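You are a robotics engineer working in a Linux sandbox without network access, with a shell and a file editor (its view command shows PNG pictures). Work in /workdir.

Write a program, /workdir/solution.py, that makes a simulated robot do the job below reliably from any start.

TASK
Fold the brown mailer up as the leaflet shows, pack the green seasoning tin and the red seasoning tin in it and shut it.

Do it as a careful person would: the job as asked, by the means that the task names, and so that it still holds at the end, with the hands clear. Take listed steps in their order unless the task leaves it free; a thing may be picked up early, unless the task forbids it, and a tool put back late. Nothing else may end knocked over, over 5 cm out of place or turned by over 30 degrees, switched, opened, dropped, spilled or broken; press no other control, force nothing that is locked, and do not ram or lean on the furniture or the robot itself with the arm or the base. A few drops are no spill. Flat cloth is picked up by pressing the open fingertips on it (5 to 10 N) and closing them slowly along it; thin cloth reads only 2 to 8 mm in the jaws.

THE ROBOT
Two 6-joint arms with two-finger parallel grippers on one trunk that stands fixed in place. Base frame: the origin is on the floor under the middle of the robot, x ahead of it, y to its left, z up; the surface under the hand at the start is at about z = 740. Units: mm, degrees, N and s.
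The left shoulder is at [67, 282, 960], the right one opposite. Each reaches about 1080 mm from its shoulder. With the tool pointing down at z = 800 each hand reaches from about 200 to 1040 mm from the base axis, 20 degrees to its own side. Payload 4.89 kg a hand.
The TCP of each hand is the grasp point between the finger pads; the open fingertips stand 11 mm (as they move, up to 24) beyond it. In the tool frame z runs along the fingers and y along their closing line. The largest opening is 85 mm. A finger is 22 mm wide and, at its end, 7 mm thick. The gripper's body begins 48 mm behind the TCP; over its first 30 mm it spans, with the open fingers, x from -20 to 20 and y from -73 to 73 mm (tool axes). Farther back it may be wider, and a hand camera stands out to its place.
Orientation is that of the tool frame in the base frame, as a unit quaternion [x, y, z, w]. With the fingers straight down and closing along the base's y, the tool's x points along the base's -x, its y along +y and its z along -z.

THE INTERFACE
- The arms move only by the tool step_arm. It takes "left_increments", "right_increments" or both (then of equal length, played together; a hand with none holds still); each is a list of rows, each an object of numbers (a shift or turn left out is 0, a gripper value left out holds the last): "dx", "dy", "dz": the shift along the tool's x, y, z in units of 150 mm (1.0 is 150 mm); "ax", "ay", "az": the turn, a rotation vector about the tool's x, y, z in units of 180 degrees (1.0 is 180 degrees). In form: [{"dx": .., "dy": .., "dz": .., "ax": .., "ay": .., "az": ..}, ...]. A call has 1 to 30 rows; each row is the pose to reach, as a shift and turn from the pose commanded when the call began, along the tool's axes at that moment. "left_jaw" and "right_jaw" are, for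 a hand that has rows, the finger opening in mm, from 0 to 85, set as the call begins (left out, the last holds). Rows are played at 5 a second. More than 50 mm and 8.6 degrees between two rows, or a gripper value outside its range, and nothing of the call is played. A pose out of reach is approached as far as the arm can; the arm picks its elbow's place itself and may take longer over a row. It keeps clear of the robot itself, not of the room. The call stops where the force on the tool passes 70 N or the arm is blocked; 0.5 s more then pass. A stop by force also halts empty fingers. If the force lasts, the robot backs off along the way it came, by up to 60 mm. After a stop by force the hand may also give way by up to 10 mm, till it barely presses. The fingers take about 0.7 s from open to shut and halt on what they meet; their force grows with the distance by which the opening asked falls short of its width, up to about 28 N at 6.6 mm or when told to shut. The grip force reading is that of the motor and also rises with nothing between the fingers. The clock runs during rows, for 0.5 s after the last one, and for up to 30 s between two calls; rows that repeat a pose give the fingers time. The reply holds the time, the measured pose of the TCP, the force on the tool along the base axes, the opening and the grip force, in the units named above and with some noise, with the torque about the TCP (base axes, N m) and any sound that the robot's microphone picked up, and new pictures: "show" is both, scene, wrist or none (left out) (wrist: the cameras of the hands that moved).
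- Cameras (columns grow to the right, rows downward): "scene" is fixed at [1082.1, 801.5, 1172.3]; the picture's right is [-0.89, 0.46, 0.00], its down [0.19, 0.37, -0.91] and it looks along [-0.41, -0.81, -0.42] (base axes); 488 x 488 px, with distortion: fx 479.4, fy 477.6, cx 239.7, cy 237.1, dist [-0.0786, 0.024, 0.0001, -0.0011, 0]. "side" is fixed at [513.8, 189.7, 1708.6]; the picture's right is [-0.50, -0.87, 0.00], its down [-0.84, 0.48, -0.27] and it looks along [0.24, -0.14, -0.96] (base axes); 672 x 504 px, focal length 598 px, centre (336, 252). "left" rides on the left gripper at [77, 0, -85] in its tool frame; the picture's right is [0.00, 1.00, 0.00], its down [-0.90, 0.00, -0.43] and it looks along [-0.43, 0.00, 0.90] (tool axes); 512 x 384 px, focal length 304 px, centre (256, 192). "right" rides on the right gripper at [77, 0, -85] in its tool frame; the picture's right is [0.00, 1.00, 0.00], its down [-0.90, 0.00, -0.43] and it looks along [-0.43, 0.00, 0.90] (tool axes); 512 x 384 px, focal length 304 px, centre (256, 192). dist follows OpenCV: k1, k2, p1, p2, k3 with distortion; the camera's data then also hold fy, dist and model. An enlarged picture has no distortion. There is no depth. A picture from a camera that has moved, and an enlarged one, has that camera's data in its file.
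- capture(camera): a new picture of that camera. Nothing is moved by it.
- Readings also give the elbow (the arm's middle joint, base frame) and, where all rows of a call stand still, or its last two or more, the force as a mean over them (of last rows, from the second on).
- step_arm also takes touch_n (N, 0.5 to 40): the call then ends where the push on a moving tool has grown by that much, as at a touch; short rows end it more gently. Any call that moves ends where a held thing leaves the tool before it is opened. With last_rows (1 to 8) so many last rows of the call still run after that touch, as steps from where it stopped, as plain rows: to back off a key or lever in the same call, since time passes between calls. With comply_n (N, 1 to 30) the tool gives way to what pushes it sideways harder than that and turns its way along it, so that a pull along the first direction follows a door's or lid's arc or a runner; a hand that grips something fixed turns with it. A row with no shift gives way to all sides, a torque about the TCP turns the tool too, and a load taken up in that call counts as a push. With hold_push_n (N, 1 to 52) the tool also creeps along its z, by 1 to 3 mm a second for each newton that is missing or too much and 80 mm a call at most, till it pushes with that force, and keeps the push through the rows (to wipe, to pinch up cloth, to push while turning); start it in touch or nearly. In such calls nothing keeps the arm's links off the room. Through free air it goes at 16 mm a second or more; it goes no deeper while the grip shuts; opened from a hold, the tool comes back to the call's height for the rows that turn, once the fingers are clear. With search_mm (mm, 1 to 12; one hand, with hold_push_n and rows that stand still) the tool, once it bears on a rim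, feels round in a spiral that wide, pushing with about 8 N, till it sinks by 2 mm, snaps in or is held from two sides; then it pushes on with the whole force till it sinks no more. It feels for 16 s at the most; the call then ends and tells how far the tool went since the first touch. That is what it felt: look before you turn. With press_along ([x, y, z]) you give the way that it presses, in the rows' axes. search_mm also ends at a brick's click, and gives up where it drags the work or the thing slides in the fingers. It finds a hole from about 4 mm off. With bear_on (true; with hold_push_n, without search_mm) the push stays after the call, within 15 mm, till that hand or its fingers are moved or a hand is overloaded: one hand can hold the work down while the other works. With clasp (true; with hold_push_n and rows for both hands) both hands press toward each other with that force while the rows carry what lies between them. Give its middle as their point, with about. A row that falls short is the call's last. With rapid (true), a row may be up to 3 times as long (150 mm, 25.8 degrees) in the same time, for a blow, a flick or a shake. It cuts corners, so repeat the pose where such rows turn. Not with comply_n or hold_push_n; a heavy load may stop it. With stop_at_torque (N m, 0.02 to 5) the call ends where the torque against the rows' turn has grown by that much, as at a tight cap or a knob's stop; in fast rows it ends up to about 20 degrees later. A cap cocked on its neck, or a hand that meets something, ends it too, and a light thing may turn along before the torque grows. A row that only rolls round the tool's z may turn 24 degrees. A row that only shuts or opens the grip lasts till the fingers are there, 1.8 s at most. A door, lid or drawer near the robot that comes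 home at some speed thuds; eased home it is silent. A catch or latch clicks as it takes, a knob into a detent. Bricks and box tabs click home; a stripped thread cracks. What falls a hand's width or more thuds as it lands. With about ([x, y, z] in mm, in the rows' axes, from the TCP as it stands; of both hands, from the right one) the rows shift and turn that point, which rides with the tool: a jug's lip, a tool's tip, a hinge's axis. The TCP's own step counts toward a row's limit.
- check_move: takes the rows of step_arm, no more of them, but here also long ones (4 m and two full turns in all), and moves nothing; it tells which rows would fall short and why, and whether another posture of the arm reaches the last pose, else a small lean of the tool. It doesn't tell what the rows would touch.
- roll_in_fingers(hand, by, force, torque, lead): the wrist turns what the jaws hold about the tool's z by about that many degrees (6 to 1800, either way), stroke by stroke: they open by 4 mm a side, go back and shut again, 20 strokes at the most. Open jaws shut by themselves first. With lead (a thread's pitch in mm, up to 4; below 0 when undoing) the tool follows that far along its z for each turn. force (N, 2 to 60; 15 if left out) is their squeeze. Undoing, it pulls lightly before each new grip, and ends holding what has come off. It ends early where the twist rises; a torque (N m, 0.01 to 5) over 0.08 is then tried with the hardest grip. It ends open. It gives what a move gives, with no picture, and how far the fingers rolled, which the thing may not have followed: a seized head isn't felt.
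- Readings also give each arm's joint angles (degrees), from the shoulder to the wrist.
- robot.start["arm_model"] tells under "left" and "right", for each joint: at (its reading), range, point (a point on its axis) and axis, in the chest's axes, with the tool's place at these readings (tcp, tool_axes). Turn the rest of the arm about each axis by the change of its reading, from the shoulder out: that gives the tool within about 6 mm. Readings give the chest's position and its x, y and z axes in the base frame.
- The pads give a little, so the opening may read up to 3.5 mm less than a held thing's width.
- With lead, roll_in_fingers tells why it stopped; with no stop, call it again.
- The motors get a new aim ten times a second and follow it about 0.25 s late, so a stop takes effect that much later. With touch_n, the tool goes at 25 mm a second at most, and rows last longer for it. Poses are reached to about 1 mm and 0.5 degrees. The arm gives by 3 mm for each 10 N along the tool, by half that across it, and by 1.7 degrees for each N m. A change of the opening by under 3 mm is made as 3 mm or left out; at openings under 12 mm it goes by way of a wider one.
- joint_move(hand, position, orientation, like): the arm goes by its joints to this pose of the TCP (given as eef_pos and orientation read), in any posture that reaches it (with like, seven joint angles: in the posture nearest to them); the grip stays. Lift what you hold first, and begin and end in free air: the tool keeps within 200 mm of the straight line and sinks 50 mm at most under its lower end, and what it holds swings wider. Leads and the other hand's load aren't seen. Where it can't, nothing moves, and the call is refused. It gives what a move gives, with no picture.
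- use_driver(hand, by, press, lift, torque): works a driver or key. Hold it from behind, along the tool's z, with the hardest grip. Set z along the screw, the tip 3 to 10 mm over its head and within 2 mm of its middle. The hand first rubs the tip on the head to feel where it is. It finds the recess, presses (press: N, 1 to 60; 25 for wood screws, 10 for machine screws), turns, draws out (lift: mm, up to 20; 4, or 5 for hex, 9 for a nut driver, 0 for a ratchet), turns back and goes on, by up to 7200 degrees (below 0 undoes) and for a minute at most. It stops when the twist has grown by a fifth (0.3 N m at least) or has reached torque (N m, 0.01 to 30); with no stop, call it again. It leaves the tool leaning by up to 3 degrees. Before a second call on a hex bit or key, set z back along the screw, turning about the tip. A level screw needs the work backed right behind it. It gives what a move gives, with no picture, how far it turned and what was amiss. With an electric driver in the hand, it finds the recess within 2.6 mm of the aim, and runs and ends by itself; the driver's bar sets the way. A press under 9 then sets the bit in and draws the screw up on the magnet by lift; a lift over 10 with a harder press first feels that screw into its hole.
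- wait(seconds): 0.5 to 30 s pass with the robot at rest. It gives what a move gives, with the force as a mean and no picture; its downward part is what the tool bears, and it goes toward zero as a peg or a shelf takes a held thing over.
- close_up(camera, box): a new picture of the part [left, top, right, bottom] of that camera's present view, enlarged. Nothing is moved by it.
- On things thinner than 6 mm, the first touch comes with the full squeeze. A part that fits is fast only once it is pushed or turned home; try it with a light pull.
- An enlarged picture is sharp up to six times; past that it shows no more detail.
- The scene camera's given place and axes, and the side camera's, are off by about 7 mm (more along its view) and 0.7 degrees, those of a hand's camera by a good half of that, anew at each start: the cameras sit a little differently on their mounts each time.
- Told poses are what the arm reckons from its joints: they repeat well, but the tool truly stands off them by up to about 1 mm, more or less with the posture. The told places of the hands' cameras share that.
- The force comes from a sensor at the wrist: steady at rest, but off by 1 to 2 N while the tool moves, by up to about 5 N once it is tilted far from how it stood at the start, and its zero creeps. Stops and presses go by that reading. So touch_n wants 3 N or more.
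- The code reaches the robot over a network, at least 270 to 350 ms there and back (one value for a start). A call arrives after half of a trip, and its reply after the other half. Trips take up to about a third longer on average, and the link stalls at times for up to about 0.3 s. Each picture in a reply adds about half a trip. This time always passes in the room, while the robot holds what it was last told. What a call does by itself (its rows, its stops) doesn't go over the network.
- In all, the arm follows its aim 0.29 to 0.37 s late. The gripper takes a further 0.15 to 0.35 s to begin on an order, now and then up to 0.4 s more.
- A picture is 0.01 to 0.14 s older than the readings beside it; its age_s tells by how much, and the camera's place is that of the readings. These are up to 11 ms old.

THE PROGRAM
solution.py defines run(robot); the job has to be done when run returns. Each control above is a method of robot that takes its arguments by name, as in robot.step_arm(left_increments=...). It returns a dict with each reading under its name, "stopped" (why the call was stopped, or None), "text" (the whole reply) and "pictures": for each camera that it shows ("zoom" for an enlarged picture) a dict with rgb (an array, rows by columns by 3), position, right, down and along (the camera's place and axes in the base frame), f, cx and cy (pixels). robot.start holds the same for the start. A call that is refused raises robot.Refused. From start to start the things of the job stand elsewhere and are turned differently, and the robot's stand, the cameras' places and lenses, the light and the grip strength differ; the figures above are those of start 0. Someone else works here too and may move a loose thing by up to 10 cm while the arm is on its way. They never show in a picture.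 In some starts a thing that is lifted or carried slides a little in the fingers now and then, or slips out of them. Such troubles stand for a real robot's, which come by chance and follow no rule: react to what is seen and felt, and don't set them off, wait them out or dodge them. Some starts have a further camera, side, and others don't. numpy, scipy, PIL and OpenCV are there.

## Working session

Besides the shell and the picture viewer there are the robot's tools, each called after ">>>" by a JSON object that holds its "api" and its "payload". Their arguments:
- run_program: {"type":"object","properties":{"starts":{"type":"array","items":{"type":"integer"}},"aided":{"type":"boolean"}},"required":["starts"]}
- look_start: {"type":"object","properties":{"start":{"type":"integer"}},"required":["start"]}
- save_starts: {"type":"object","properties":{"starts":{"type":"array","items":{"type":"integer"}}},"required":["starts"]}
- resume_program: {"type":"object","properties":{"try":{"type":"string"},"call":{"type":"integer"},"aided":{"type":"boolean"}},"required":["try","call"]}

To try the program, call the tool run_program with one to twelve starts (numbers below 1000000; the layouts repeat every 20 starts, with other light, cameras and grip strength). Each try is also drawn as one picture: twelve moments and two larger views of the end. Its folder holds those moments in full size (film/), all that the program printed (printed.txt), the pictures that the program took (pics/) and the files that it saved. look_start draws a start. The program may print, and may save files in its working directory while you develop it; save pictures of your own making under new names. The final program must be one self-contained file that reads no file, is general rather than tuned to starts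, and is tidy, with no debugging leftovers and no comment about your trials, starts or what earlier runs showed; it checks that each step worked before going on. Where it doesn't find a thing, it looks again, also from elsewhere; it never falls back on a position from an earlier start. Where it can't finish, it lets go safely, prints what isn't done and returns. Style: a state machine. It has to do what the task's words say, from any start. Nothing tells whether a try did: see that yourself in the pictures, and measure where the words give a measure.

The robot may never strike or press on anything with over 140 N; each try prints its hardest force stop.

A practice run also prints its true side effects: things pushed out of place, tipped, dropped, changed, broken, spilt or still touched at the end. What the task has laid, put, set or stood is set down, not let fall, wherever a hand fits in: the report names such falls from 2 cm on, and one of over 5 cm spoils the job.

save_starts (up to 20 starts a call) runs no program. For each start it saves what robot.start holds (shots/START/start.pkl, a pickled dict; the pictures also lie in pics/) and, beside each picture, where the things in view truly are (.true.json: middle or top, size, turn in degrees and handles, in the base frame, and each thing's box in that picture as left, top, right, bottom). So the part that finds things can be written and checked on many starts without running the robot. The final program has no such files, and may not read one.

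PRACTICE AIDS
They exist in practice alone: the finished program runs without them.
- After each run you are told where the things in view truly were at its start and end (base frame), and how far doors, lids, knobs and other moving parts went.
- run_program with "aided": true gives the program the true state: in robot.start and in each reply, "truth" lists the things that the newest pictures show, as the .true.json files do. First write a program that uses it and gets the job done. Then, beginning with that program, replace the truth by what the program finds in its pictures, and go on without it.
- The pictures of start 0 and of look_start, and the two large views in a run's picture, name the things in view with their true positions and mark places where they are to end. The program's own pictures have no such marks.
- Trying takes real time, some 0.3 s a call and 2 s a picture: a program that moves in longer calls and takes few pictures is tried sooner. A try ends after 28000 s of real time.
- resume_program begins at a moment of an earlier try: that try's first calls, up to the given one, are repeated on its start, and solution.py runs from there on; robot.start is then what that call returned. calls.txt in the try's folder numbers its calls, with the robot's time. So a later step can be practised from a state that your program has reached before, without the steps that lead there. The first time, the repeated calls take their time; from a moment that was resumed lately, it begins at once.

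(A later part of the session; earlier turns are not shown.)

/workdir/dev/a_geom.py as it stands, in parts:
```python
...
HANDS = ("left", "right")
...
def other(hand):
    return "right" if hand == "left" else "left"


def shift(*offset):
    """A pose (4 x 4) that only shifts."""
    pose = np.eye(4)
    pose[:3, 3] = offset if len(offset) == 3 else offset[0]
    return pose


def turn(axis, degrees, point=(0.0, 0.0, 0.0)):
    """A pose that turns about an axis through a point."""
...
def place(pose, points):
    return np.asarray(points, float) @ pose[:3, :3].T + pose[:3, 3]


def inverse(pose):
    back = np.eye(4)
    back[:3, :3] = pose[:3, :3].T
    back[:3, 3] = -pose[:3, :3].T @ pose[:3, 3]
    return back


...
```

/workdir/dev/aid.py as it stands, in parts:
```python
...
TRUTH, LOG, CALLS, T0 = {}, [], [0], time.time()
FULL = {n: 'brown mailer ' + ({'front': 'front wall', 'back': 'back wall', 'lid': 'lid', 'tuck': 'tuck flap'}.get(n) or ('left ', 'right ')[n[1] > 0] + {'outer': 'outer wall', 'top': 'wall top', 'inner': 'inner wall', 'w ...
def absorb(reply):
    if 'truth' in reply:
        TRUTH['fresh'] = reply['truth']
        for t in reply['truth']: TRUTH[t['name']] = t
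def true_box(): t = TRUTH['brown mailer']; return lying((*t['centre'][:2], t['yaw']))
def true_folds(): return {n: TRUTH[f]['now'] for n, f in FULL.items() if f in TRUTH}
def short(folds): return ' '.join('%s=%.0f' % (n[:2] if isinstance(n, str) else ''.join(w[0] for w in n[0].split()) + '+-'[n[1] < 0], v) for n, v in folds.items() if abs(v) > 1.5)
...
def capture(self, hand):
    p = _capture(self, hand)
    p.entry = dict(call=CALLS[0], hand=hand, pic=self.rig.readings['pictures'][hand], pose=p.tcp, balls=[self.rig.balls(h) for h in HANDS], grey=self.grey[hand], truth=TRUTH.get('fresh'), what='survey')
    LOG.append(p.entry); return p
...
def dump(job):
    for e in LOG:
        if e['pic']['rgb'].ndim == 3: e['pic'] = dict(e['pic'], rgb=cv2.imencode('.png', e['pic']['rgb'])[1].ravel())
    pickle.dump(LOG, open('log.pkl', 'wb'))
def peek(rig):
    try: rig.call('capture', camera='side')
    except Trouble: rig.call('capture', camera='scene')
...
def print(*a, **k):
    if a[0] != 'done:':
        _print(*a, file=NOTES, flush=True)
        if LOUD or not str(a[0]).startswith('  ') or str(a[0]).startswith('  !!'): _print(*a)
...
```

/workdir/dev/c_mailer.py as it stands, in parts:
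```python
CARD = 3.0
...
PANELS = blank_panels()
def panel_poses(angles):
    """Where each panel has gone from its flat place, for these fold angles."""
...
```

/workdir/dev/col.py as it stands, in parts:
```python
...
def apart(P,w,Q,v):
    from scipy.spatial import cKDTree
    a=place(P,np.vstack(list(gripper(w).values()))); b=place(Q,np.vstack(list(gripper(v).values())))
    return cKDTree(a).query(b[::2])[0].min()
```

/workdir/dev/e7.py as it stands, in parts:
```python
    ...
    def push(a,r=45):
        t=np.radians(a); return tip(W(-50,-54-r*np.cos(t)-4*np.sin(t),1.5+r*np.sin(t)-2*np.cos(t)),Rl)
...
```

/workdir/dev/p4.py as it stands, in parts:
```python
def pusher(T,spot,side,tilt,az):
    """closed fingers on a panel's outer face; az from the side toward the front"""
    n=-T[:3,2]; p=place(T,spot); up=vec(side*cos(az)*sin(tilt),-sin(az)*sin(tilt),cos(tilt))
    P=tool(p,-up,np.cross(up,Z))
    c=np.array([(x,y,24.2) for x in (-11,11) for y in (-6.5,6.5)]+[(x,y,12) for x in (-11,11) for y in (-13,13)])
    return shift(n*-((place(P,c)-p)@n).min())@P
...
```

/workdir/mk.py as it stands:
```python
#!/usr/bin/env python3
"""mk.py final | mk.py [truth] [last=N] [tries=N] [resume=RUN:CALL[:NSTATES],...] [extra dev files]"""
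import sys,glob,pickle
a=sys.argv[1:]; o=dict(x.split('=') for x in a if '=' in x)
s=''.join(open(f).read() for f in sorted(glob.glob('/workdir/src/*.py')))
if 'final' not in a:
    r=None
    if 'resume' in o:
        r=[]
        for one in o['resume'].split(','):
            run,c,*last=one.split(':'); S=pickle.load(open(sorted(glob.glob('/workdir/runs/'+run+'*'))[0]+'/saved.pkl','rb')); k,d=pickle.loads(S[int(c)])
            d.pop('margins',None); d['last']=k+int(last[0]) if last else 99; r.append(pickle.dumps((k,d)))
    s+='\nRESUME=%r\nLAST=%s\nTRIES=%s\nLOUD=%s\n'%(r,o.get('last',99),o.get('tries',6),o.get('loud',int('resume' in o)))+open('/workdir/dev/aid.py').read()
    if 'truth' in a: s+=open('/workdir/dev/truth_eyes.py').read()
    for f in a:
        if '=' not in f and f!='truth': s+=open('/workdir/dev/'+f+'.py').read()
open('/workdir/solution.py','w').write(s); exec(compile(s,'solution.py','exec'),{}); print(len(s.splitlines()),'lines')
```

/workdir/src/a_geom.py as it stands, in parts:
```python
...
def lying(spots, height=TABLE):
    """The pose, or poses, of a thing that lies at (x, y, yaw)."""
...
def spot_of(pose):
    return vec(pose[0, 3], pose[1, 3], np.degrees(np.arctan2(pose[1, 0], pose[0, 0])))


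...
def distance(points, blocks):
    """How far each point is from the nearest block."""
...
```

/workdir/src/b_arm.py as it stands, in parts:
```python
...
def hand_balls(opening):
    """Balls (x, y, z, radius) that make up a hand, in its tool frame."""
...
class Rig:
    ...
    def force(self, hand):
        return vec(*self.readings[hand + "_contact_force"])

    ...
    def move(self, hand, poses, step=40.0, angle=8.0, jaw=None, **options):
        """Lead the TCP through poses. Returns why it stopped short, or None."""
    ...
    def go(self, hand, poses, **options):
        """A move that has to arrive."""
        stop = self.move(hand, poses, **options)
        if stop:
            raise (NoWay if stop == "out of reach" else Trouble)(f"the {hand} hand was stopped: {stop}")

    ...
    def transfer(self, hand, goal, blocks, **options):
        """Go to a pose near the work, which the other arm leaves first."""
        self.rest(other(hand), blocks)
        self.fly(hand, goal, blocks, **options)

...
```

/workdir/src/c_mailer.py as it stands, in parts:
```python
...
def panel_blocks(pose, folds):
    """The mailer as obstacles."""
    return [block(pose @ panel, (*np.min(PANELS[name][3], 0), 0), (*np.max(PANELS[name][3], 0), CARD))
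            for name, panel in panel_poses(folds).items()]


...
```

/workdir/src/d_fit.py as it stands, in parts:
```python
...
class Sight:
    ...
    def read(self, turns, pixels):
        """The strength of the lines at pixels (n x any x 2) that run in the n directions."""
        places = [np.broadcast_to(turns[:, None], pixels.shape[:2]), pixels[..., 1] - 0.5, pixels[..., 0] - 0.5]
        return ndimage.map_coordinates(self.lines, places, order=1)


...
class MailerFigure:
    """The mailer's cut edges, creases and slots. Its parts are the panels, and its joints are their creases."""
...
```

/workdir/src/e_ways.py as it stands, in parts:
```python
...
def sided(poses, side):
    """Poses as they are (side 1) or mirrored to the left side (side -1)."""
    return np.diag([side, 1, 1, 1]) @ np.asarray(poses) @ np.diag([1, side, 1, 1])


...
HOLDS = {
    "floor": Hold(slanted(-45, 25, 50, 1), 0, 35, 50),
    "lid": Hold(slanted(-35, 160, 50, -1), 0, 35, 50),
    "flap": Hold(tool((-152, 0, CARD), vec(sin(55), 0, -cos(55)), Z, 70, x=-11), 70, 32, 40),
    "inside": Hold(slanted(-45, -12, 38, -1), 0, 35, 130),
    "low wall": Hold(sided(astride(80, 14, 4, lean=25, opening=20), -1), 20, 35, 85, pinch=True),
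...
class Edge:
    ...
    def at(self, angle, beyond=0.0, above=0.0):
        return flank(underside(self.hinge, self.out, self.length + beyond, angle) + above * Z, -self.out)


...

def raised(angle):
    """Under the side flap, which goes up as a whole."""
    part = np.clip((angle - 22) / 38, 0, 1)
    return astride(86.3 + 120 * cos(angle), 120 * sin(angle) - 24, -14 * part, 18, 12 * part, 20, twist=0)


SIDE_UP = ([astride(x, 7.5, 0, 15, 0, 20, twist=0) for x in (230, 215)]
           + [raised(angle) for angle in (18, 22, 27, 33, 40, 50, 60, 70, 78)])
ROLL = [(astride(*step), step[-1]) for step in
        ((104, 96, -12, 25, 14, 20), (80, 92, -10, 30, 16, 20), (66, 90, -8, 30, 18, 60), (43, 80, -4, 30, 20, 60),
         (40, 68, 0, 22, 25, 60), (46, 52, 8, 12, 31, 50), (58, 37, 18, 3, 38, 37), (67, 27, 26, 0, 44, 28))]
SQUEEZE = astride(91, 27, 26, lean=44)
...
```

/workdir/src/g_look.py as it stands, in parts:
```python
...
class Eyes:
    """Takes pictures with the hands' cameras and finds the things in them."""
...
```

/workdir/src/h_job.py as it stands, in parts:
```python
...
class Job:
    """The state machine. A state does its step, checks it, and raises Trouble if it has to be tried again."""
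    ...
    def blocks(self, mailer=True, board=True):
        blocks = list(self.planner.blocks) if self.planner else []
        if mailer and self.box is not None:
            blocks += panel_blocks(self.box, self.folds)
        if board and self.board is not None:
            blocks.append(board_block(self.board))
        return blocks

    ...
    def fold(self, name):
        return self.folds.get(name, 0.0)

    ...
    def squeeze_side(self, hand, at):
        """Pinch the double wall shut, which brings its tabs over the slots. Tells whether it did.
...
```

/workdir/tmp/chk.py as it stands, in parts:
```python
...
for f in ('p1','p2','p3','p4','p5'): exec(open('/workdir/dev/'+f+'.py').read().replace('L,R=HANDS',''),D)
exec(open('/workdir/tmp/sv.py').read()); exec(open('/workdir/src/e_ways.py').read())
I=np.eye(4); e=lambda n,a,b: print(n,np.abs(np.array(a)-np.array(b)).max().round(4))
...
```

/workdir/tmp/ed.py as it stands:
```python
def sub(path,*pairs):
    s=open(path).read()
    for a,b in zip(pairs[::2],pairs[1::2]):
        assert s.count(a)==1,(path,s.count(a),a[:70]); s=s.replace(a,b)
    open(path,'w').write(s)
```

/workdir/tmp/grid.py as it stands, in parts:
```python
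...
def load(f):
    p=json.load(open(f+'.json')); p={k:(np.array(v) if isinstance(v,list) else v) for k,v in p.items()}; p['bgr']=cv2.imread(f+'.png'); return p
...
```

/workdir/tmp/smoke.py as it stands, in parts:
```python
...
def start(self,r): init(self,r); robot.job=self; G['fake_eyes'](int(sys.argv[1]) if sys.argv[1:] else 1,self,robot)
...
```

```bash
cd /workdir && python3 - <<'E'
import pickle
s=pickle.load(open('shots/0/start.pkl','rb'))
open('dev/boot.py','w').write('''
# dev: a job's state from the truth, for resumes of unaided tries
ARM = %r
Eyes.__init__ = lambda self, rig: self.__dict__.update(rig=rig, figure=MailerFigure(), grey={h: np.zeros(3) for h in HANDS}, fixes=np.zeros((2, 6)))
def run(robot):
    robot.start['arm_model'] = ARM; absorb(robot.start); job = Job(robot); rig = job.rig
    peek(rig); [job.eyes.capture(h) for h in HANDS]
    job.box, job.folds = true_box(), true_folds()
    try: experiment(job, rig)
    finally: dump(job)
def tell(job, hand, side, label='', look=True):
    rig = job.rig
    if look: job.eyes.capture(hand)
    B = true_box(); F = true_folds(); s = side; fresh = {t['name'] for t in TRUTH['fresh']}
    p = place(panel_poses(F)['inner', s], (s * 226, 0, 1.5))
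    out = ' '.join(short({n: F[n]}) + '?' * (FULL[n] not in fresh) for n in (('outer', s), ('top', s), ('inner', s), 'front', 'back', ('front ear', s), ('back ear', s)) if n in F) + ' tab %%.1f %%.1f' %% (abs(p[0]), p[2])
    print(label, 'F', B[:3, :3].T @ rig.force(hand), 'w%%.1f g%%.0f' %% (rig.opening(hand), rig.readings[hand + '_grasp_force']), place(inverse(B) @ rig.pose(hand), (0, 0, 24.2)), out if look else '', 'holder', (B[:3, :3].T @ rig.force(other(hand))).round(), 'clicks', rig.clicks)
'''%(s['arm_model'],))
E
cat > dev/e61.py <<'E'
def experiment(job, rig):
    hand = min(HANDS, key=lambda h: rig.force(h)[2]); side = 1
    box = rig.pose(hand) @ inverse(sided(ROLL[3][0], side))
    print(hand, 'belief - truth', spot_of(inverse(job.box) @ box), box[2, 3], spot_of(job.box), short(job.folds))
    box = lying(spot_of(box)); at = lambda p: box @ sided(p, side)
    T = lambda l, **k: tell(job, hand, side, l, **k)
    T('roll3')
    for k, (pose, opening) in enumerate(ROLL[4:]):
        rig.go(hand, [at(pose)] * 2, step=8, angle=7, jaw=opening); T('roll%d' % (k + 4))
    rig.go(hand, [at(SQUEEZE)] * 6, jaw=7); T('squeeze'); job.eyes.capture(other(hand)); peek(rig)
    rig.go(hand, [at(shift(10 * Z) @ SQUEEZE)] * 4, step=2); T('lift')
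    if rig.opening(hand) > 12:
        rig.go(hand, [at(shift(20 * Z) @ SQUEEZE)] * 4, step=2); T('lift20')
    rig.move(hand, at(SQUEEZE), step=2); T('down')
    if rig.opening(hand) < 12:
        rig.push(hand, [rig.aim[hand]] * 16, 48, -Z); T('press')
        rig.push(hand, [rig.aim[hand]] * 12, 30, -Z, jaw=20); T('open')
E
./mk.py loud=1 boot e61
```

```text
2486 lines
```

>>> {"api": "resume_program", "payload": {"try": "089_start100", "call": 302, "aided": true}}

```text
start 100: the program ran to its end; ended at 1005 s after 22 calls; force stops 0; side effects: tin board was pushed out of place; gift box is still touched; gift box right side is still touched; gift box right inner is still touched; picture: runs/090_start100/film.png
truly, at the start (base frame, mm): brown mailer middle [785.0, 201.0, 741.0], turned -154.0 degrees; seasoning tin middle [675.0, -125.0, 756.0], turned 93.0 degrees; brown mailer inside top [786.0, 197.0, 743.0], turned -154.0 degrees; seasoning tin middle [576.0, -129.0, 756.0], turned 93.0 degrees; prep board middle [625.0, -127.0, 743.0], turned 93.0 degrees; brown mailer right front ear middle [646.0, 227.0, 741.0], turned to -0.0 degrees (shut 90.0, open 0.0); brown mailer front wall middle [747.0, 277.0, 741.0], turned to 0.0 degrees (shut 90.0, open 0.0); brown mailer right outer wall middle [672.0, 146.0, 741.0], turned to -0.0 degrees (shut 90.0, open 0.0); brown mailer right wall top middle [641.0, 131.0, 741.0], turned to 0.0 degrees (shut 90.0, open 0.0); brown mailer right inner wall middle [610.0, 116.0, 741.0], turned to 0.0 degrees (shut 90.0, open 0.0); mailer leaflet middle [988.0, -164.0, 873.0], turned -129.0 degrees; brown mailer left front ear middle [850.0, 326.0, 741.0], turned to -0.0 degrees (shut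 90.0, open 0.0); brown mailer right back ear middle [719.0, 75.0, 741.0], turned to 0.0 degrees (shut 90.0, open 0.0); brown mailer right lid wing middle [764.0, 2.0, 741.0], turned to 0.0 degrees (shut 90.0, open 0.0); brown mailer back wall middle [822.0, 124.0, 741.0], turned to -0.0 degrees (shut 90.0, open 0.0); brown mailer left outer wall middle [897.0, 255.0, 741.0], turned to -0.0 degrees (shut 90.0, open 0.0)
truly, at the end (base frame, mm): brown mailer middle [527.0, -30.0, 741.0], turned -64.0 degrees; seasoning tin middle [800.0, -471.0, 756.0], turned 93.0 degrees; brown mailer inside top [531.0, -28.0, 743.0], turned -64.0 degrees; seasoning tin middle [700.0, -476.0, 756.0], turned 93.0 degrees; brown mailer right inner wall middle [563.0, -103.0, 778.0], turned to 117.3 degrees (shut 90.0, open 0.0); brown mailer right outer wall middle [568.0, -114.0, 773.0], turned to 89.9 degrees (shut 90.0, open 0.0); brown mailer right wall top middle [567.0, -111.0, 807.0], turned to 51.1 degrees (shut 90.0, open 0.0); brown mailer right back ear middle [603.0, -93.0, 777.0], turned to 89.4 degrees (shut 90.0, open 0.0); brown mailer right front ear middle [539.0, -124.0, 772.0], turned to 90.1 degrees (shut 90.0, open 0.0); brown mailer front wall middle [478.0, -54.0, 773.0], turned to 89.3 degrees (shut 90.0, open 0.0); brown mailer left outer wall middle [473.0, 83.0, 742.0], turned to 0.8 degrees (shut 90.0, open 0.0); brown mailer left front ear middle [423.0, 45.0, 772.0], turned to -15.5 degrees (shut 90.0, open 0.0); brown mailer back wall middle [584.0, -2.0, 772.0], turned to 72.6 degrees (shut 90.0, open 0.0); brown mailer left back ear middle [538.0, 101.0, 769.0], turned to -10.5 degrees (shut 90.0, open 0.0); brown mailer right lid wing middle [643.0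, -90.0, 854.0], turned to 10.1 degrees (shut 90.0, open 0.0); brown mailer left wall top middle [457.0, 114.0, 742.0], turned to 0.0 degrees (shut 90.0, open 0.0)
truly, parts that move: brown mailer right front ear turns from 90 (shut) to 0 (open) degrees: -0 at the start, -32.6 to 151.5 on the way, 90.1 at the end; brown mailer front wall turns from 90 (shut) to 0 (open) degrees: 0 at the start, 0 to 149.6 on the way, 89.3 at the end; brown mailer right outer wall turns from 90 (shut) to 0 (open) degrees: -0 at the start, -1.1 to 90.4 on the way, 89.9 at the end; brown mailer right wall top turns from 90 (shut) to 0 (open) degrees: 0 at the start, 0 to 66.3 on the way, 51.1 at the end; brown mailer right inner wall turns from 90 (shut) to 0 (open) degrees: 0 at the start, 0 to 118.7 on the way, 117.3 at the end; brown mailer left front ear turns from 90 (shut) to 0 (open) degrees: -0 at the start, -32.6 to 0.1 on the way, -15.5 at the end; brown mailer right back ear turns from 90 (shut) to 0 (open) degrees: 0 at the start, -27.8 to 152.4 on the way, 89.4 at the end; brown mailer right lid wing turns from 90 (shut) to 0 (open) degrees: 0 at the start, 0 to 10.1 on the way, 10.1 at the end
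right belief - truth [ 2.7 -0.9  0.4] 740.4355227319253 [522. -25. -65.] fr=89 ba=70 fe-=-16 be-=-13 fe+=90 be+=99 o+=90 t+=61 i+=16 w+=10
roll3 F [ 0.6 -0.9  2.8] w60.5 g0 [69.2  2.2 62.1] o+=90 t+=61 i+=16 fr=89 ba=70 fe+=90 be+=99 tab 25.5 81.4 holder [-9.  0. 34.] clicks 0
roll4 F [ 0.5 -0.   4.1] w60.1 g0 [68.6  6.3 53.6] o+=90 t+=66 i+=28 fr=89 ba=70 fe+=90 be+=101 tab 24.0 61.9 holder [-9.  1. 34.] clicks 0
roll5 F [-1.3 -0.8  3.7] w50.4 g0 [71.8 12.4 44.9] o+=90 t+=55 i+=64 fr=89 ba=70 fe+=90 be+=96 tab 32.9 38.5 holder [-9.  0. 34.] clicks 0
roll6 F [-2.  -2.2  6.9] w35.6 g2 [77.7 18.1 36.7] o+=89 t+=46 i+=97 fr=89 ba=70 fe+=90 be+=89 tab 51.3 19.9 holder [-9.  0. 34.] clicks 0
roll7 F [ -7.1 -10.4  17.6] w30.4 g10 [80.4 20.9 32.9] o+=89 t+=42 i+=109 fr=89 ba=70 fe+=90 be+=89 tab 59.0 14.8 holder [-6.  0. 36.] clicks 0
squeeze F [-13.   -6.5   7.9] w21.6 g28 [84.  20.7 28.2] o+=90 t+=46 i+=118 fr=89 ba=71 fe+=90 be+=89 tab 70.7 9.1 holder [ 0.  1. 35.] clicks 0
lift F [-9.3 -2.1 -8.7] w19.2 g26 [84.8 21.4 31.7] o+=90 t+=48 i+=118 fr=89 ba=71 fe+=90 be+=89 tab 73.3 8.1 holder [ 1.  2. 35.] clicks 0
lift20 F [-10.8  -1.9 -11.6] w18.9 g25 [84.1 20.9 39.8] o+=90 t+=49 i+=118 fr=89 ba=72 fe+=90 be+=89 tab 73.6 8.0 holder [ 4.  0. 37.] clicks 0
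down F [-4.1 -2.3  7.7] w17.6 g21 [86.2 21.  28.2] o+=90 t+=51 i+=117 fr=89 ba=73 fe+=90 be+=89 tab 75.3 7.3 holder [ 5.  4. 33.] clicks 0
```

```bash
cd /workdir; python3 - <<'E'
for n,a,b in ((100,185,295),(103,165,280),(104,175,290)):
    L=[l.split() for l in open('runs/089_start%d/calls.txt'%n)]
    print(n); out=[]
    for k in range(a,b):
        l=L[k]; out.append(('|%s:'%l[0] if l[3]=='capture' else '')+'%s%.1f'%({'step_arm':'','capture':'C','wait':'\nW'}[l[3]],float(l[1])-float(L[k-1][1])))
    print(' '.join(out))
E
for d in runs/085_*; do echo $d; grep "mailer2" $d/notes.txt | grep "ba=" | cut -c1-150; done
```

```text
100
7.4 1.4 |188:C0.3 3.8 2.8 2.5 |192:C0.3 5.7 1.4 1.7 4.6 5.5 5.5 1.4 3.3 
W14.9 3.7 1.2 8.5 2.7 |206:C0.4 7.7 |208:C0.3 6.8 |210:C0.3 8.1 1.3 1.4 1.7 3.1 1.6 2.9 
W14.8 3.2 1.3 3.0 |222:C0.3 6.6 |224:C0.3 8.4 1.3 1.4 1.2 1.4 7.2 1.3 6.3 1.3 5.3 1.3 |236:C0.4 7.3 2.9 2.6 |240:C0.3 7.8 1.4 1.5 6.4 
W12.8 2.8 3.0 |248:C0.3 6.6 1.3 |251:C0.3 8.5 |253:C0.3 5.4 1.3 5.4 
W12.8 2.6 5.4 |260:C0.3 6.9 |262:C0.3 8.5 |264:C0.3 4.4 4.8 1.3 7.2 1.7 1.6 2.7 1.5 6.5 |274:C0.3 7.0 |276:C0.3 6.4 1.3 |279:C0.3 7.7 1.1 2.2 1.3 2.4 5.5 2.5 1.2 4.9 |289:C0.3 7.7 |291:C0.2 7.9 |293:C0.3 7.0 1.4
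103
4.3 5.6 5.4 1.4 3.4 
W14.8 3.6 1.2 5.8 1.3 |176:C0.4 5.5 |178:C0.4 7.4 |180:C0.4 8.2 1.7 1.6 3.2 1.5 3.0 
W14.8 3.0 1.4 2.7 |191:C0.3 7.8 |193:C0.4 7.3 2.3 1.4 1.5 5.8 1.4 6.5 1.4 |202:C0.4 5.8 1.4 |205:C0.3 4.3 1.4 |208:C0.4 6.1 2.8 6.9 2.8 1.3 1.4 3.7 |216:C0.3 6.5 7.1 1.8 1.3 |221:C0.4 7.5 2.9 2.5 |225:C0.4 7.6 1.4 1.5 6.5 
W12.8 2.8 3.3 1.4 |234:C0.3 7.0 |236:C0.3 8.2 |238:C0.3 6.1 1.4 5.4 
W12.8 2.6 6.4 |245:C0.4 7.2 |247:C0.3 8.4 |249:C0.4 5.2 4.8 1.3 7.2 2.1 1.6 2.8 1.6 6.4 |259:C0.3 6.7 1.4 |262:C0.3 8.9 1.4 |265:C0.3 7.0 1.1 2.2 1.4 2.4 5.6 2.5 1.2 5.7 |275:C0.3 7.8 |277:C0.4 7.7 |279:C0.3 7.5
104
1.4 2.7 |178:C0.3 7.3 1.3 |181:C0.4 8.3 1.5 1.3 1.3 1.6 4.1 6.2 1.4 |190:C0.3 7.6 3.0 2.5 |194:C0.4 9.1 2.3 1.4 1.6 5.7 
W12.9 2.8 3.7 |203:C0.3 9.6 1.1 |206:C0.4 7.3 |208:C0.4 4.8 1.4 5.4 
W12.9 2.5 6.3 |215:C0.4 7.4 |217:C0.4 8.4 |219:C0.4 4.1 4.7 1.5 7.2 2.7 1.6 2.7 1.6 6.5 |229:C0.5 7.0 |231:C0.3 7.7 |233:C0.3 6.3 1.3 2.1 1.3 2.4 5.6 2.4 1.2 6.0 |243:C0.4 6.2 |245:C0.4 5.7 |247:C0.3 8.1 1.2 3.8 3.0 3.7 1.8 1.8 1.9 1.6 1.7 1.7 1.6 2.2 1.1 4.2 3.8 1.5 3.5 |266:C0.4 6.8 |268:C0.4 7.4 1.3 1.4 1.3 2.4 4.0 1.3 6.1 |277:C0.4 5.5 2.8 |280:C0.4 6.1 7.0 2.2 2.6 1.3 1.4 1.3 2.6 2.0 6.6
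runs/085_start21
    183 mailer2 q1.27 ba=89(89) li=0(1) tu=19(16) be-=-17(-16) be+=-16(-16)
    255 mailer2 q1.38 ba=74(74) be-=89(89)
    283 mailer2 q1.33 fr=91(90) ba=90(90)
runs/085_start23
    175 mailer2 q1.36 ba=89(88) li=-2(-0) tu=18(15) be-=-17(-16) be+=-16(-16)
    257 mailer2 q1.31 ba=76(75) be+=92(91)
    337 mailer2 q1.30 fr=92(90) ba=90(89)
runs/085_start29
    180 mailer2 q1.45 ba=90(89) li=0(1) tu=22(19) be-=-18(-17) be+=-18(-17)
    247 mailer2 q1.36 ba=74(73) be+=93(93)
    274 mailer2 q1.39 fr=91(90) ba=90(90)
runs/085_start30
    189 mailer2 q1.51 ba=89(88) li=0(2) tu=22(20) be-=-14(-13) be+=-13(-13)
    272 mailer2 q1.19 ba=75(74) be+=93(92)
    298 mailer2 q1.16 fr=91(89) ba=90(89)
runs/085_start32
    204 mailer2 q1.32 ba=90(89) li=-2(-0) tu=23(19) be-=-17(-16) be+=-17(-16)
    249 mailer2 q1.43 ba=76(75) be+=91(91)
    277 mailer2 q1.44 fr=90(90) ba=90(89)
runs/085_start38
    167 mailer2 q1.34 ba=89(88) li=0(1) tu=24(20) be-=-14(-13) be+=-14(-13)
    250 mailer2 q1.24 ba=74(73) be+=90(90)
    276 mailer2 q1.36 fr=91(89) ba=88(88)
runs/085_start42
    183 mailer2 q1.35 ba=90(89) li=0(1) tu=21(20) be-=-15(-16) be+=-17(-16)
    252 mailer2 q1.39 ba=75(74) be-=93(93)
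    281 mailer2 q1.43 fr=90(90) ba=91(90)
runs/085_start45
    185 mailer2 q1.44 ba=90(88) li=-2(1) tu=24(20) be-=-14(-13) be+=-14(-13)
    245 mailer2 q1.47 ba=77(76) be+=90(90)
    271 mailer2 q1.44 fr=92(90) ba=90(89)
runs/085_start51
    154 mailer2 q1.33 ba=90(88) li=-3(-0) tu=23(20) be-=-14(-14) be+=-16(-14)
    233 mailer2 q1.42 ba=75(74) be+=90(90)
    260 mailer2 q1.37 fr=90(89) ba=90(89)
runs/085_start53
    158 mailer2 q1.40 ba=90(89) li=-2(-0) tu=23(20) be-=-17(-16) be+=-17(-16)
    219 mailer2 q1.40 ba=78(77) be+=91(91)
    248 mailer2 q1.36 fr=91(90) ba=91(90)
runs/085_start54
    170 mailer2 q1.34 ba=88(88) li=0(-0) tu=21(20) be-=-15(-14) be+=-15(-14)
    209 mailer2 q1.36 ba=75(75) be+=92(91)
    237 mailer2 q1.37 fr=90(89) ba=89(89)
runs/085_start55
    160 mailer2 q1.34 ba=89(89) li=3(4) tu=21(20) be-=-14(-13) be+=-14(-13)
    203 mailer2 q1.48 ba=75(75) be+=91(91)
    230 mailer2 q1.41 fr=90(91) ba=91(89)
```

```bash
cd /workdir && cat > dev/e62.py <<'E'
def experiment(job, rig):
    hand = min(HANDS, key=lambda h: rig.force(h)[2]); side = 1
    box = lying((522.4, -25.2, -65.0)) @ lying((2.7, -0.9, 0.4), 0)
    print(hand, 'belief - truth', spot_of(inverse(job.box) @ box), spot_of(job.box), short(job.folds))
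    at = lambda p: box @ sided(p, side)
    def T(l):
        peek(rig); tell(job, hand, side, l); F = true_folds(); print('     ', short({n: F[n] for n in ('lid', ('wing', 1)) if n in F}), spot_of(inverse(true_box()) @ box))
    if job.fold('back') < 80: return
    rig.busy.add(other(hand)); rig.table = None
    rig.transfer(hand, at(shift(30 * Z) @ SIDE_UP[0]), job.blocks(), jaw=20); T('there')
    rig.go(hand, at(SIDE_UP[0])); rig.go(hand, at(SIDE_UP[1:6]), step=5); T('up5')
    for k in range(6, len(SIDE_UP)): rig.go(hand, at(SIDE_UP[k]), step=12); T('up%d' % k)
    for k, (pose, opening) in enumerate(ROLL[:4]):
        rig.go(hand, [at(pose)] * 2, step=8, angle=7, jaw=opening); T('roll%d' % k)
E
python3 - <<'E'
import pickle
L=pickle.load(open('/workdir/runs/090_start100/log.pkl','rb')); print([(t['centre'],t['yaw']) for t in L[0]['truth'] if t['name']=='brown mailer'])
E
./mk.py loud=1 boot e62
```

```text
[([522.0, -25.0, 741.0], -65.0)]
2483 lines
```

>>> {"api": "resume_program", "payload": {"try": "089_start100", "call": 293, "aided": true}}

```text
start 100: the program ran to its end; ended at 996 s after 38 calls; force stops 0; side effects: tin board was pushed out of place; gift box is still touched; gift box right inner is still touched; picture: runs/091_start100/film.png
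truly, at the start (base frame, mm): brown mailer middle [785.0, 201.0, 741.0], turned -154.0 degrees; seasoning tin middle [675.0, -125.0, 756.0], turned 93.0 degrees; brown mailer inside top [786.0, 197.0, 743.0], turned -154.0 degrees; seasoning tin middle [576.0, -129.0, 756.0], turned 93.0 degrees; prep board middle [625.0, -127.0, 743.0], turned 93.0 degrees; brown mailer right front ear middle [646.0, 227.0, 741.0], turned to -0.0 degrees (shut 90.0, open 0.0); brown mailer front wall middle [747.0, 277.0, 741.0], turned to 0.0 degrees (shut 90.0, open 0.0); brown mailer right outer wall middle [672.0, 146.0, 741.0], turned to -0.0 degrees (shut 90.0, open 0.0); brown mailer right wall top middle [641.0, 131.0, 741.0], turned to 0.0 degrees (shut 90.0, open 0.0); brown mailer right inner wall middle [610.0, 116.0, 741.0], turned to 0.0 degrees (shut 90.0, open 0.0); mailer leaflet middle [988.0, -164.0, 873.0], turned -129.0 degrees; brown mailer left front ear middle [850.0, 326.0, 741.0], turned to -0.0 degrees (shut 90.0, open 0.0); brown mailer right back ear middle [719.0, 75.0, 741.0], turned to 0.0 degrees (shut 90.0, open 0.0); brown mailer right lid wing middle [764.0, 2.0, 741.0], turned to 0.0 degrees (shut 90.0, open 0.0); brown mailer back wall middle [822.0, 124.0, 741.0], turned to -0.0 degrees (shut 90.0, open 0.0); brown mailer left outer wall middle [897.0, 255.0, 741.0], turned to -0.0 degrees (shut 90.0, open 0.0)
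truly, at the end (base frame, mm): brown mailer middle [522.0, -24.0, 741.0], turned -65.0 degrees; seasoning tin middle [800.0, -471.0, 756.0], turned 93.0 degrees; brown mailer inside top [526.0, -23.0, 743.0], turned -65.0 degrees; seasoning tin middle [700.0, -476.0, 756.0], turned 93.0 degrees; brown mailer right wall top middle [561.0, -105.0, 806.0], turned to 60.8 degrees (shut 90.0, open 0.0); brown mailer right inner wall middle [546.0, -75.0, 814.0], turned to 16.3 degrees (shut 90.0, open 0.0); brown mailer right outer wall middle [562.0, -108.0, 773.0], turned to 90.4 degrees (shut 90.0, open 0.0); brown mailer right front ear middle [533.0, -119.0, 772.0], turned to 90.2 degrees (shut 90.0, open 0.0); brown mailer right back ear middle [597.0, -84.0, 778.0], turned to 98.6 degrees (shut 90.0, open 0.0); brown mailer front wall middle [473.0, -47.0, 773.0], turned to 89.4 degrees (shut 90.0, open 0.0); brown mailer left outer wall middle [469.0, 89.0, 742.0], turned to 0.7 degrees (shut 90.0, open 0.0); brown mailer left front ear middle [419.0, 52.0, 772.0], turned to -15.5 degrees (shut 90.0, open 0.0); brown mailer back wall middle [581.0, 3.0, 771.0], turned to 70.2 degrees (shut 90.0, open 0.0); brown mailer right lid wing middle [642.0, -84.0, 853.0], turned to 10.1 degrees (shut 90.0, open 0.0); brown mailer left back ear middle [537.0, 108.0, 768.0], turned to -12.9 degrees (shut 90.0, open 0.0); brown mailer left wall top middle [454.0, 120.0, 742.0], turned to 0.0 degrees (shut 90.0, open 0.0)
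truly, parts that move: brown mailer right front ear turns from 90 (shut) to 0 (open) degrees: -0 at the start, -32.6 to 151.5 on the way, 90.2 at the end; brown mailer front wall turns from 90 (shut) to 0 (open) degrees: 0 at the start, 0 to 149.6 on the way, 89.4 at the end; brown mailer right outer wall turns from 90 (shut) to 0 (open) degrees: -0 at the start, -1.1 to 90.4 on the way, 90.4 at the end; brown mailer right wall top turns from 90 (shut) to 0 (open) degrees: 0 at the start, 0 to 60.8 on the way, 60.8 at the end; brown mailer right inner wall turns from 90 (shut) to 0 (open) degrees: 0 at the start, 0 to 16.6 on the way, 16.3 at the end; brown mailer left front ear turns from 90 (shut) to 0 (open) degrees: -0 at the start, -32.6 to 0.1 on the way, -15.5 at the end; brown mailer right back ear turns from 90 (shut) to 0 (open) degrees: 0 at the start, -27.8 to 152.4 on the way, 98.6 at the end; brown mailer right lid wing turns from 90 (shut) to 0 (open) degrees: 0 at the start, 0 to 10.1 on the way, 10.1 at the end
right belief - truth [ 0.8 -0.7  0.4] [523. -27. -65.] fr=89 ba=90 li=8 tu=20 fe-=-16 be-=-13 fe+=90 be+=91
there F [-1.  -0.4  0.9] w20.0 g0 [241.6   0.9  34.3]  t+=18 i+=3 fr=89 ba=90 fe+=90? be+=91? tab 221.2 26.9 holder [-2. -1. 34.] clicks 0
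      li=8 [ 0.8 -0.7  0.4]
up5 F [0.  0.5 0.5] w19.6 g0 [198.3  -3.   37.9] o+=11 t+=34 i+=10 fr=89 ba=90 fe+=90 be+=91? tab 195.6 70.2 holder [-1. -1. 34.] clicks 0
      li=8 [ 0.8 -0.7  0.4]
up6 F [-0.1  0.7  0.5] w20.0 g0 [189.3  -5.2  49.2] o+=15 t+=37 i+=12 fr=89 ba=90 fe+=90 be+=91 tab 186.0 79.8 holder [-1. -1. 34.] clicks 0
      li=8 [ 0.8 -0.7  0.4]
up7 F [0.7 0.  0.8] w20.0 g0 [175.3  -8.9  64.2] o+=25 t+=39 i+=12 fr=89 ba=90 fe+=90 be+=91 tab 169.3 94.8 holder [-1. -1. 34.] clicks 0
      li=8 [ 0.8 -0.7  0.4]
up8 F [1.2 0.7 1.5] w20.0 g0 [157.6 -12.7  76.6] o+=38 t+=39 i+=12 fr=89 ba=90 fe+=90 be+=91 tab 146.3 109.4 holder [-1. -1. 34.] clicks 0
      li=8 [ 0.8 -0.7  0.4]
up9 F [21.9 -1.4  2.4] w20.0 g0 [147.5 -13.   86.9] o+=41 t+=44 i+=8 fr=89 ba=90 fe+=90 be+=91 tab 136.9 112.7 holder [-6. -1. 37.] clicks 0
      li=8 [ 1.7 -1.1  0.4]
up10 F [ 0.5 -0.4  2.5] w20.0 g0 [125.9 -13.4  90.2] o+=54 t+=47 i+=13 fr=89 ba=70 fe+=90 be+=91 tab 103.0 116.7 holder [-14.  -1.  35.] clicks 0
      li=8 w+=10 [ 4.  -1.   0.4]
roll0 F [-0.3  0.4  1.4] w20.0 g0 [117.5 -11.1  92.2] o+=69 t+=35 i+=8 fr=89 ba=70 fe+=90 be+=91 tab 90.2 125.3 holder [-12.  -1.  35.] clicks 0
      li=8 w+=10 [ 4.  -1.   0.4]
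roll1 F [-0.1 -1.3  2.4] w20.0 g0 [92.2 -9.  87.5] o+=83 t+=39 i+=9 fr=89 ba=70 fe+=90 be+=91 tab 56.0 117.0 holder [-12.  -1.  35.] clicks 0
      li=8 w+=10 [ 4.  -1.   0.4]
roll2 F [-0.6 -0.6  3.6] w60.1 g0 [93.4 -2.2 72.4] o+=90 t+=40 i+=10 fr=89 ba=70 fe+=90 be+=93 tab 40.6 110.3 holder [-12.  -1.  35.] clicks 0
      li=8 w+=10 [ 4.  -1.   0.4]
roll3 F [ 1.  -0.9  3. ] w60.1 g0 [70.4  2.4 62.1] o+=90 t+=61 i+=16 fr=89 ba=70 fe+=90 be+=99 tab 25.5 81.4 holder [-11.  -1.  35.] clicks 0
      li=8 w+=10 [ 4.  -1.   0.4]
```

```bash
cd /workdir; cat > /tmp/c.py <<'E'
exec(open('/workdir/tmp/lg.py').read())
# fine hand model (closed), s behind the tip
def box(x0,x1,y,s0,s1): return [(x,yy,24.2-s) for x in np.linspace(x0,x1,5) for yy in np.linspace(-y,y,7) for s in np.linspace(s0,s1,5)]
H=np.array(box(-13,13,28,38,50)+box(-19,19,45,55,70)+box(-19,19,61,70,100)+box(-30,30,38,72,122)+box(-38,38,38,122,200)+box(-52,-28,30,105,142)+box(63,97,32,103,137))
hold={n:place(HOLDS[n].pose,hand_balls(20)[:,:3]) for n in('inside','low wall')}; hr=hand_balls(20)[:,3]
for x,r in ((70,177),(70,165),(60,177)):
  for tilt,b in ((45,40),(45,50),(45,60),(45,75),(50,50),(50,60),(50,75),(55,60),(40,60)):
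    o=[]
    for lid in (10,-15):
        F={'front':90,'back':90,'lid':lid,'tuck':22}; P=panel_poses(F)
        T=pusher(P['lid']@turn(Y,180,(0,0,CARD/2)),(-x,r,0),tilt,b); pts=place(T,H); B=dict(zip(PANELS,panel_blocks(np.eye(4),F)))
        o+=[distance(pts,[B[n]]).min() for n in('lid','tuck',('wing',1))]
    hb=hand_balls(0); o+=[apart(place(T,hb[:,:3]),hb[:,3],hold[n],hr) for n in hold]
    print(x,r,tilt,b,np.round(o))
E
OMP_NUM_THREADS=1 python3 /tmp/c.py
```

```text
70 177 45 40 [ 12.  16.   0.  19.  25.   7. 115. 118.]
70 177 45 50 [ 14.  15.   1.  23.  28.  13. 113. 110.]
70 177 45 60 [ 16.  13.   6.  26.  31.  18. 103.  98.]
70 177 45 75 [19. 12. 14. 30. 34. 26. 88. 82.]
70 177 50 50 [ 17.  21.   3.  25.  31.  14. 113. 111.]
70 177 50 60 [ 19.  19.   9.  28.  34.  20. 102.  98.]
70 177 50 75 [21. 19. 16. 32. 36. 27. 85. 81.]
70 177 55 60 [ 22.  26.  11.  30.  36.  21. 101.  98.]
70 177 40 60 [ 13.   7.   4.  24.  28.  17. 104.  98.]
70 165 45 40 [ 12.  16.   0.  19.  31.   6. 112. 114.]
70 165 45 50 [ 14.  13.   0.  23.  34.  13. 108. 105.]
70 165 45 60 [16. 12.  3. 26. 37. 18. 97. 95.]
70 165 45 75 [19. 10. 14. 30. 40. 26. 81. 79.]
70 165 50 50 [ 17.  21.   1.  25.  37.  14. 108. 105.]
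70 165 50 60 [19. 19.  6. 28. 40. 20. 96. 93.]
70 165 50 75 [21. 17. 16. 32. 43. 27. 79. 78.]
70 165 55 60 [22. 27.  9. 30. 43. 21. 96. 91.]
70 165 40 60 [13.  7.  4. 24. 34. 17. 97. 94.]
60 177 45 40 [  4.   8.   0.  12.  18.   7. 106. 111.]
60 177 45 50 [  7.   8.   1.  17.  22.  13. 104. 101.]
60 177 45 60 [11. 10.  6. 21. 26. 18. 95. 89.]
60 177 45 75 [16. 10. 14. 27. 31. 26. 81. 73.]
60 177 50 50 [ 10.  15.   3.  19.  25.  14. 104. 102.]
60 177 50 60 [14. 16.  9. 23. 29. 20. 94. 89.]
60 177 50 75 [19. 16. 16. 29. 34. 27. 78. 72.]
60 177 55 60 [17. 22. 11. 25. 32. 21. 92. 89.]
60 177 40 60 [ 8.  5.  4. 19. 23. 17. 96. 89.]
```

```bash
cd /workdir && python3 - <<'E'
exec(open('tmp/ed.py').read())
sub('src/e_ways.py','''def raised(angle):
''','''def before_lid(y):
    """Against the inner face of the standing lid, where that is at y, as high as a side flap reaches."""
    return pusher(shift(y * Y) @ turn(X, -90), (70, -125, 0), 46, 70)


def raised(angle):
''')
E
cat > dev/e63.py <<'E'
def experiment(job, rig):
    hand = min(HANDS, key=lambda h: rig.force(h)[2]); side = 1
    box = lying((522.4, -25.2, -65.0)) @ lying((2.7, -0.9, 0.4), 0)
    at = lambda p: box @ sided(p, side)
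    face = lambda: place(panel_poses(true_folds())['lid'], (0, 177, CARD))[1]
    def T(l):
        peek(rig); tell(job, hand, side, l); F = true_folds(); print('     ', short({n: F[n] for n in ('lid', 'tuck', ('wing', 1)) if n in F}), 'face %.1f' % face(), spot_of(inverse(true_box()) @ box))
    def blocks(): job.folds = true_folds(); return job.blocks()
    rig.busy.add(other(hand))
    def lean(y):
        y0 = face()
        rig.transfer(hand, at(before_lid(y0 - 20)), blocks(), jaw=0)
        rig.go(hand, at([before_lid(y)] * 3), step=6); T('push %d' % y)
        rig.go(hand, at(before_lid(y0 - 20)), step=6); T('off')
    lean(63)
    rig.transfer(hand, at(shift(30 * Z) @ SIDE_UP[0]), blocks(), jaw=20)
    rig.go(hand, at(SIDE_UP[0])); rig.go(hand, at(SIDE_UP[1:6]), step=5); rig.go(hand, at(SIDE_UP[6:]), step=12); T('up')
    for k, (pose, opening) in enumerate(ROLL):
        rig.go(hand, [at(pose)] * 2, step=8, angle=7, jaw=opening)
    T('rolled')
    print(job.squeeze_side(hand, at)); T('squeezed')
    rig.push(hand, [rig.aim[hand]] * 16, 48, -Z)
    rig.push(hand, [rig.aim[hand]] * 12, 30, -Z, jaw=20)
    rig.go(hand, rig.aim[hand] @ shift(0, 0, -110)); rig.aim[hand] = rig.pose(hand); T('locked')
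    for y in (66, 76, 86): lean(y)
E
./mk.py loud=1 boot e63
```

```text
2499 lines
```

>>> {"api": "resume_program", "payload": {"try": "089_start100", "call": 293, "aided": true}}

```text
start 100: the program ran to its end; ended at 1050 s after 60 calls; force stops 0; side effects: tin board was pushed out of place; gift box is still touched; picture: runs/092_start100/film.png
truly, at the start (base frame, mm): brown mailer middle [785.0, 201.0, 741.0], turned -154.0 degrees; seasoning tin middle [675.0, -125.0, 756.0], turned 93.0 degrees; brown mailer inside top [786.0, 197.0, 743.0], turned -154.0 degrees; seasoning tin middle [576.0, -129.0, 756.0], turned 93.0 degrees; prep board middle [625.0, -127.0, 743.0], turned 93.0 degrees; brown mailer right front ear middle [646.0, 227.0, 741.0], turned to -0.0 degrees (shut 90.0, open 0.0); brown mailer front wall middle [747.0, 277.0, 741.0], turned to 0.0 degrees (shut 90.0, open 0.0); brown mailer right outer wall middle [672.0, 146.0, 741.0], turned to -0.0 degrees (shut 90.0, open 0.0); brown mailer right wall top middle [641.0, 131.0, 741.0], turned to 0.0 degrees (shut 90.0, open 0.0); brown mailer right inner wall middle [610.0, 116.0, 741.0], turned to 0.0 degrees (shut 90.0, open 0.0); mailer leaflet middle [988.0, -164.0, 873.0], turned -129.0 degrees; brown mailer left front ear middle [850.0, 326.0, 741.0], turned to -0.0 degrees (shut 90.0, open 0.0); brown mailer right back ear middle [719.0, 75.0, 741.0], turned to 0.0 degrees (shut 90.0, open 0.0); brown mailer right lid wing middle [764.0, 2.0, 741.0], turned to 0.0 degrees (shut 90.0, open 0.0); brown mailer back wall middle [822.0, 124.0, 741.0], turned to -0.0 degrees (shut 90.0, open 0.0); brown mailer left outer wall middle [897.0, 255.0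, 741.0], turned to -0.0 degrees (shut 90.0, open 0.0)
truly, at the end (base frame, mm): brown mailer middle [523.0, -28.0, 741.0], turned -65.0 degrees; seasoning tin middle [800.0, -471.0, 756.0], turned 93.0 degrees; brown mailer inside top [527.0, -26.0, 743.0], turned -65.0 degrees; seasoning tin middle [700.0, -476.0, 756.0], turned 93.0 degrees; brown mailer right lid wing middle [622.0, -98.0, 857.0], turned to 0.2 degrees (shut 90.0, open 0.0); brown mailer front wall middle [474.0, -51.0, 773.0], turned to 89.4 degrees (shut 90.0, open 0.0); brown mailer left outer wall middle [471.0, 85.0, 742.0], turned to 0.1 degrees (shut 90.0, open 0.0); brown mailer left front ear middle [421.0, 49.0, 772.0], turned to -15.5 degrees (shut 90.0, open 0.0); brown mailer right wall top middle [561.0, -110.0, 804.0], turned to 93.9 degrees (shut 90.0, open 0.0); brown mailer back wall middle [573.0, -5.0, 773.0], turned to 87.9 degrees (shut 90.0, open 0.0); brown mailer lid middle [578.0, -3.0, 857.0], turned to -2.1 degrees (shut 90.0, open 0.0); brown mailer left back ear middle [530.0, 100.0, 771.0], turned to -12.9 degrees (shut 90.0, open 0.0); brown mailer tuck flap middle [574.0, -4.0, 936.0], turned to 20.2 degrees (shut 90.0, open 0.0); brown mailer left wall top middle [456.0, 117.0, 742.0], turned to -0.0 degrees (shut 90.0, open 0.0); brown mailer right inner wall middle [559.0, -107.0, 773.0], turned to 85.4 degrees (shut 90.0, open 0.0); brown mailer right outer wall middle [562.0, -113.0, 773.0], turned to 89.6 degrees (shut 90.0, open 0.0)
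truly, parts that move: brown mailer right front ear turns from 90 (shut) to 0 (open) degrees: -0 at the start, -0 to 90.2 on the way, 89.5 at the end; brown mailer front wall turns from 90 (shut) to 0 (open) degrees: 0 at the start, 0 to 89.4 on the way, 89.4 at the end; brown mailer right outer wall turns from 90 (shut) to 0 (open) degrees: -0 at the start, -0 to 90.4 on the way, 89.6 at the end; brown mailer right wall top turns from 90 (shut) to 0 (open) degrees: 0 at the start, 0 to 94.9 on the way, 93.9 at the end; brown mailer right inner wall turns from 90 (shut) to 0 (open) degrees: 0 at the start, 0 to 109.4 on the way, 85.4 at the end; brown mailer left front ear turns from 90 (shut) to 0 (open) degrees: -0 at the start, -15.5 to -0 on the way, -15.5 at the end; brown mailer right back ear turns from 90 (shut) to 0 (open) degrees: 0 at the start, 0 to 90.8 on the way, 89.4 at the end; brown mailer right lid wing turns from 90 (shut) to 0 (open) degrees: 0 at the start, 0 to 0.2 on the way, 0.2 at the end
push 63 F [-0.8 -0.2  1.4] w0.0 g27 [ 70.5  52.9 124.5] fr=89 ba=82 fe+=90 be+=91 tab 226.0 1.5 holder [-1. -1. 34.] clicks 0
      li=8 tu=20 face 61.2 [ 0.8 -0.7  0.4]
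off F [-0.7  0.2  1.6] w0.0 g27 [ 70.6  14.6 124.9] fr=89 ba=82 fe+=90 be+=91 tab 226.0 1.5 holder [-2. -1. 34.] clicks 0
      li=8 tu=20 face 61.2 [ 0.8 -0.7  0.4]
up F [ 0.9 -0.5  3.1] w20.0 g0 [122.1 -13.9  91.4] o+=61 t+=40 i+=12 fr=89 ba=82 fe+=90 be+=91 tab 98.2 121.1 holder [-1. -1. 33.] clicks 0
      li=8 tu=20 face 61.2 [ 0.8 -0.7  0.4]
rolled F [0.2 0.5 4.5] w28.9 g1 [81.7 25.3 27.6] o+=90 t+=90 i+=67 fr=89 ba=84 fe+=90 be+=90 tab 62.0 6.4 holder [-1. -1. 34.] clicks 0
      li=8 tu=20 face 56.7 [ 0.8 -0.7  0.4]
True
squeezed F [-5.9 -0.1  6.3] w9.2 g11 [90.5 25.1 29. ] o+=90 t+=71 i+=109 fr=89 ba=84 fe+=90 be+=90 tab 86.9 4.0 holder [-0. -1. 34.] clicks 0
      li=8 tu=20 face 56.5 [ 0.8 -0.7  0.4]
    33 ['heard: click, click']
locked F [-0.4  0.5  1.4] w19.6 g0 [ 91.1 -50.5  88. ] o+=90 t+=94 i+=85 fr=89 ba=88 fe+=90 be+=90 tab 85.6 1.3 holder [-1. -3. 36.] clicks 2
      li=8 tu=20 face 47.9 [-0.1 -0.3  0.4]
push 66 F [-0.3 -1.8  1. ] w0.0 g27 [ 68.4  56.6 125.6] o+=90? t+=94 i+=85 fr=89 ba=85 fe+=90? be+=90 tab 85.6 1.3 holder [-1. -3. 36.] clicks 2
      li=-2 tu=20 face 64.5 [-0.1 -0.3  0.4]
off F [-0.7  0.2  1.6] w0.0 g27 [ 69.2  18.5 125. ] o+=90 t+=94 i+=85 fr=89 ba=88 fe+=90? be+=90? tab 85.6 1.3 holder [-1. -3. 36.] clicks 2
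      li=4 tu=20 face 52.3 [-0.1 -0.3  0.4]
push 76 F [-0.8 -1.8  2.1] w0.0 g27 [ 69.3  66.8 124.7] o+=90? t+=94 i+=85 fr=89 ba=85 fe+=90? be+=90 tab 85.6 1.3 holder [-1. -2. 36.] clicks 2
      li=-10 tu=20 face 73.1 [-0.1 -0.3  0.4]
off F [-0.7 -0.   1.6] w0.0 g27 [ 70.   23.5 125.3] o+=90 t+=94 i+=85 fr=89 ba=88 fe+=90? be+=90? tab 85.6 1.3 holder [-0. -2. 36.] clicks 2
      li=-2 tu=20 face 59.0 [-0.1 -0.3  0.4]
push 86 F [-0.8 -3.3  1.1] w0.0 g28 [ 69.4  76.9 125.2] o+=90? t+=94 i+=85 fr=89 ba=85 fe+=90? be+=89 tab 85.6 1.3 holder [ 1. -1. 36.] clicks 2
      li=-16 tu=20 face 80.2 [-0.1 -0.3  0.4]
off F [-0.9  0.4  1.1] w0.0 g27 [ 70.   30.1 125.3] o+=90 t+=94 i+=85 fr=89 ba=88 fe+=90? be+=89? tab 85.6 1.3 holder [ 1. -1. 36.] clicks 2
      li=-2 tu=20 face 59.4 [-0.1 -0.3  0.4]
```

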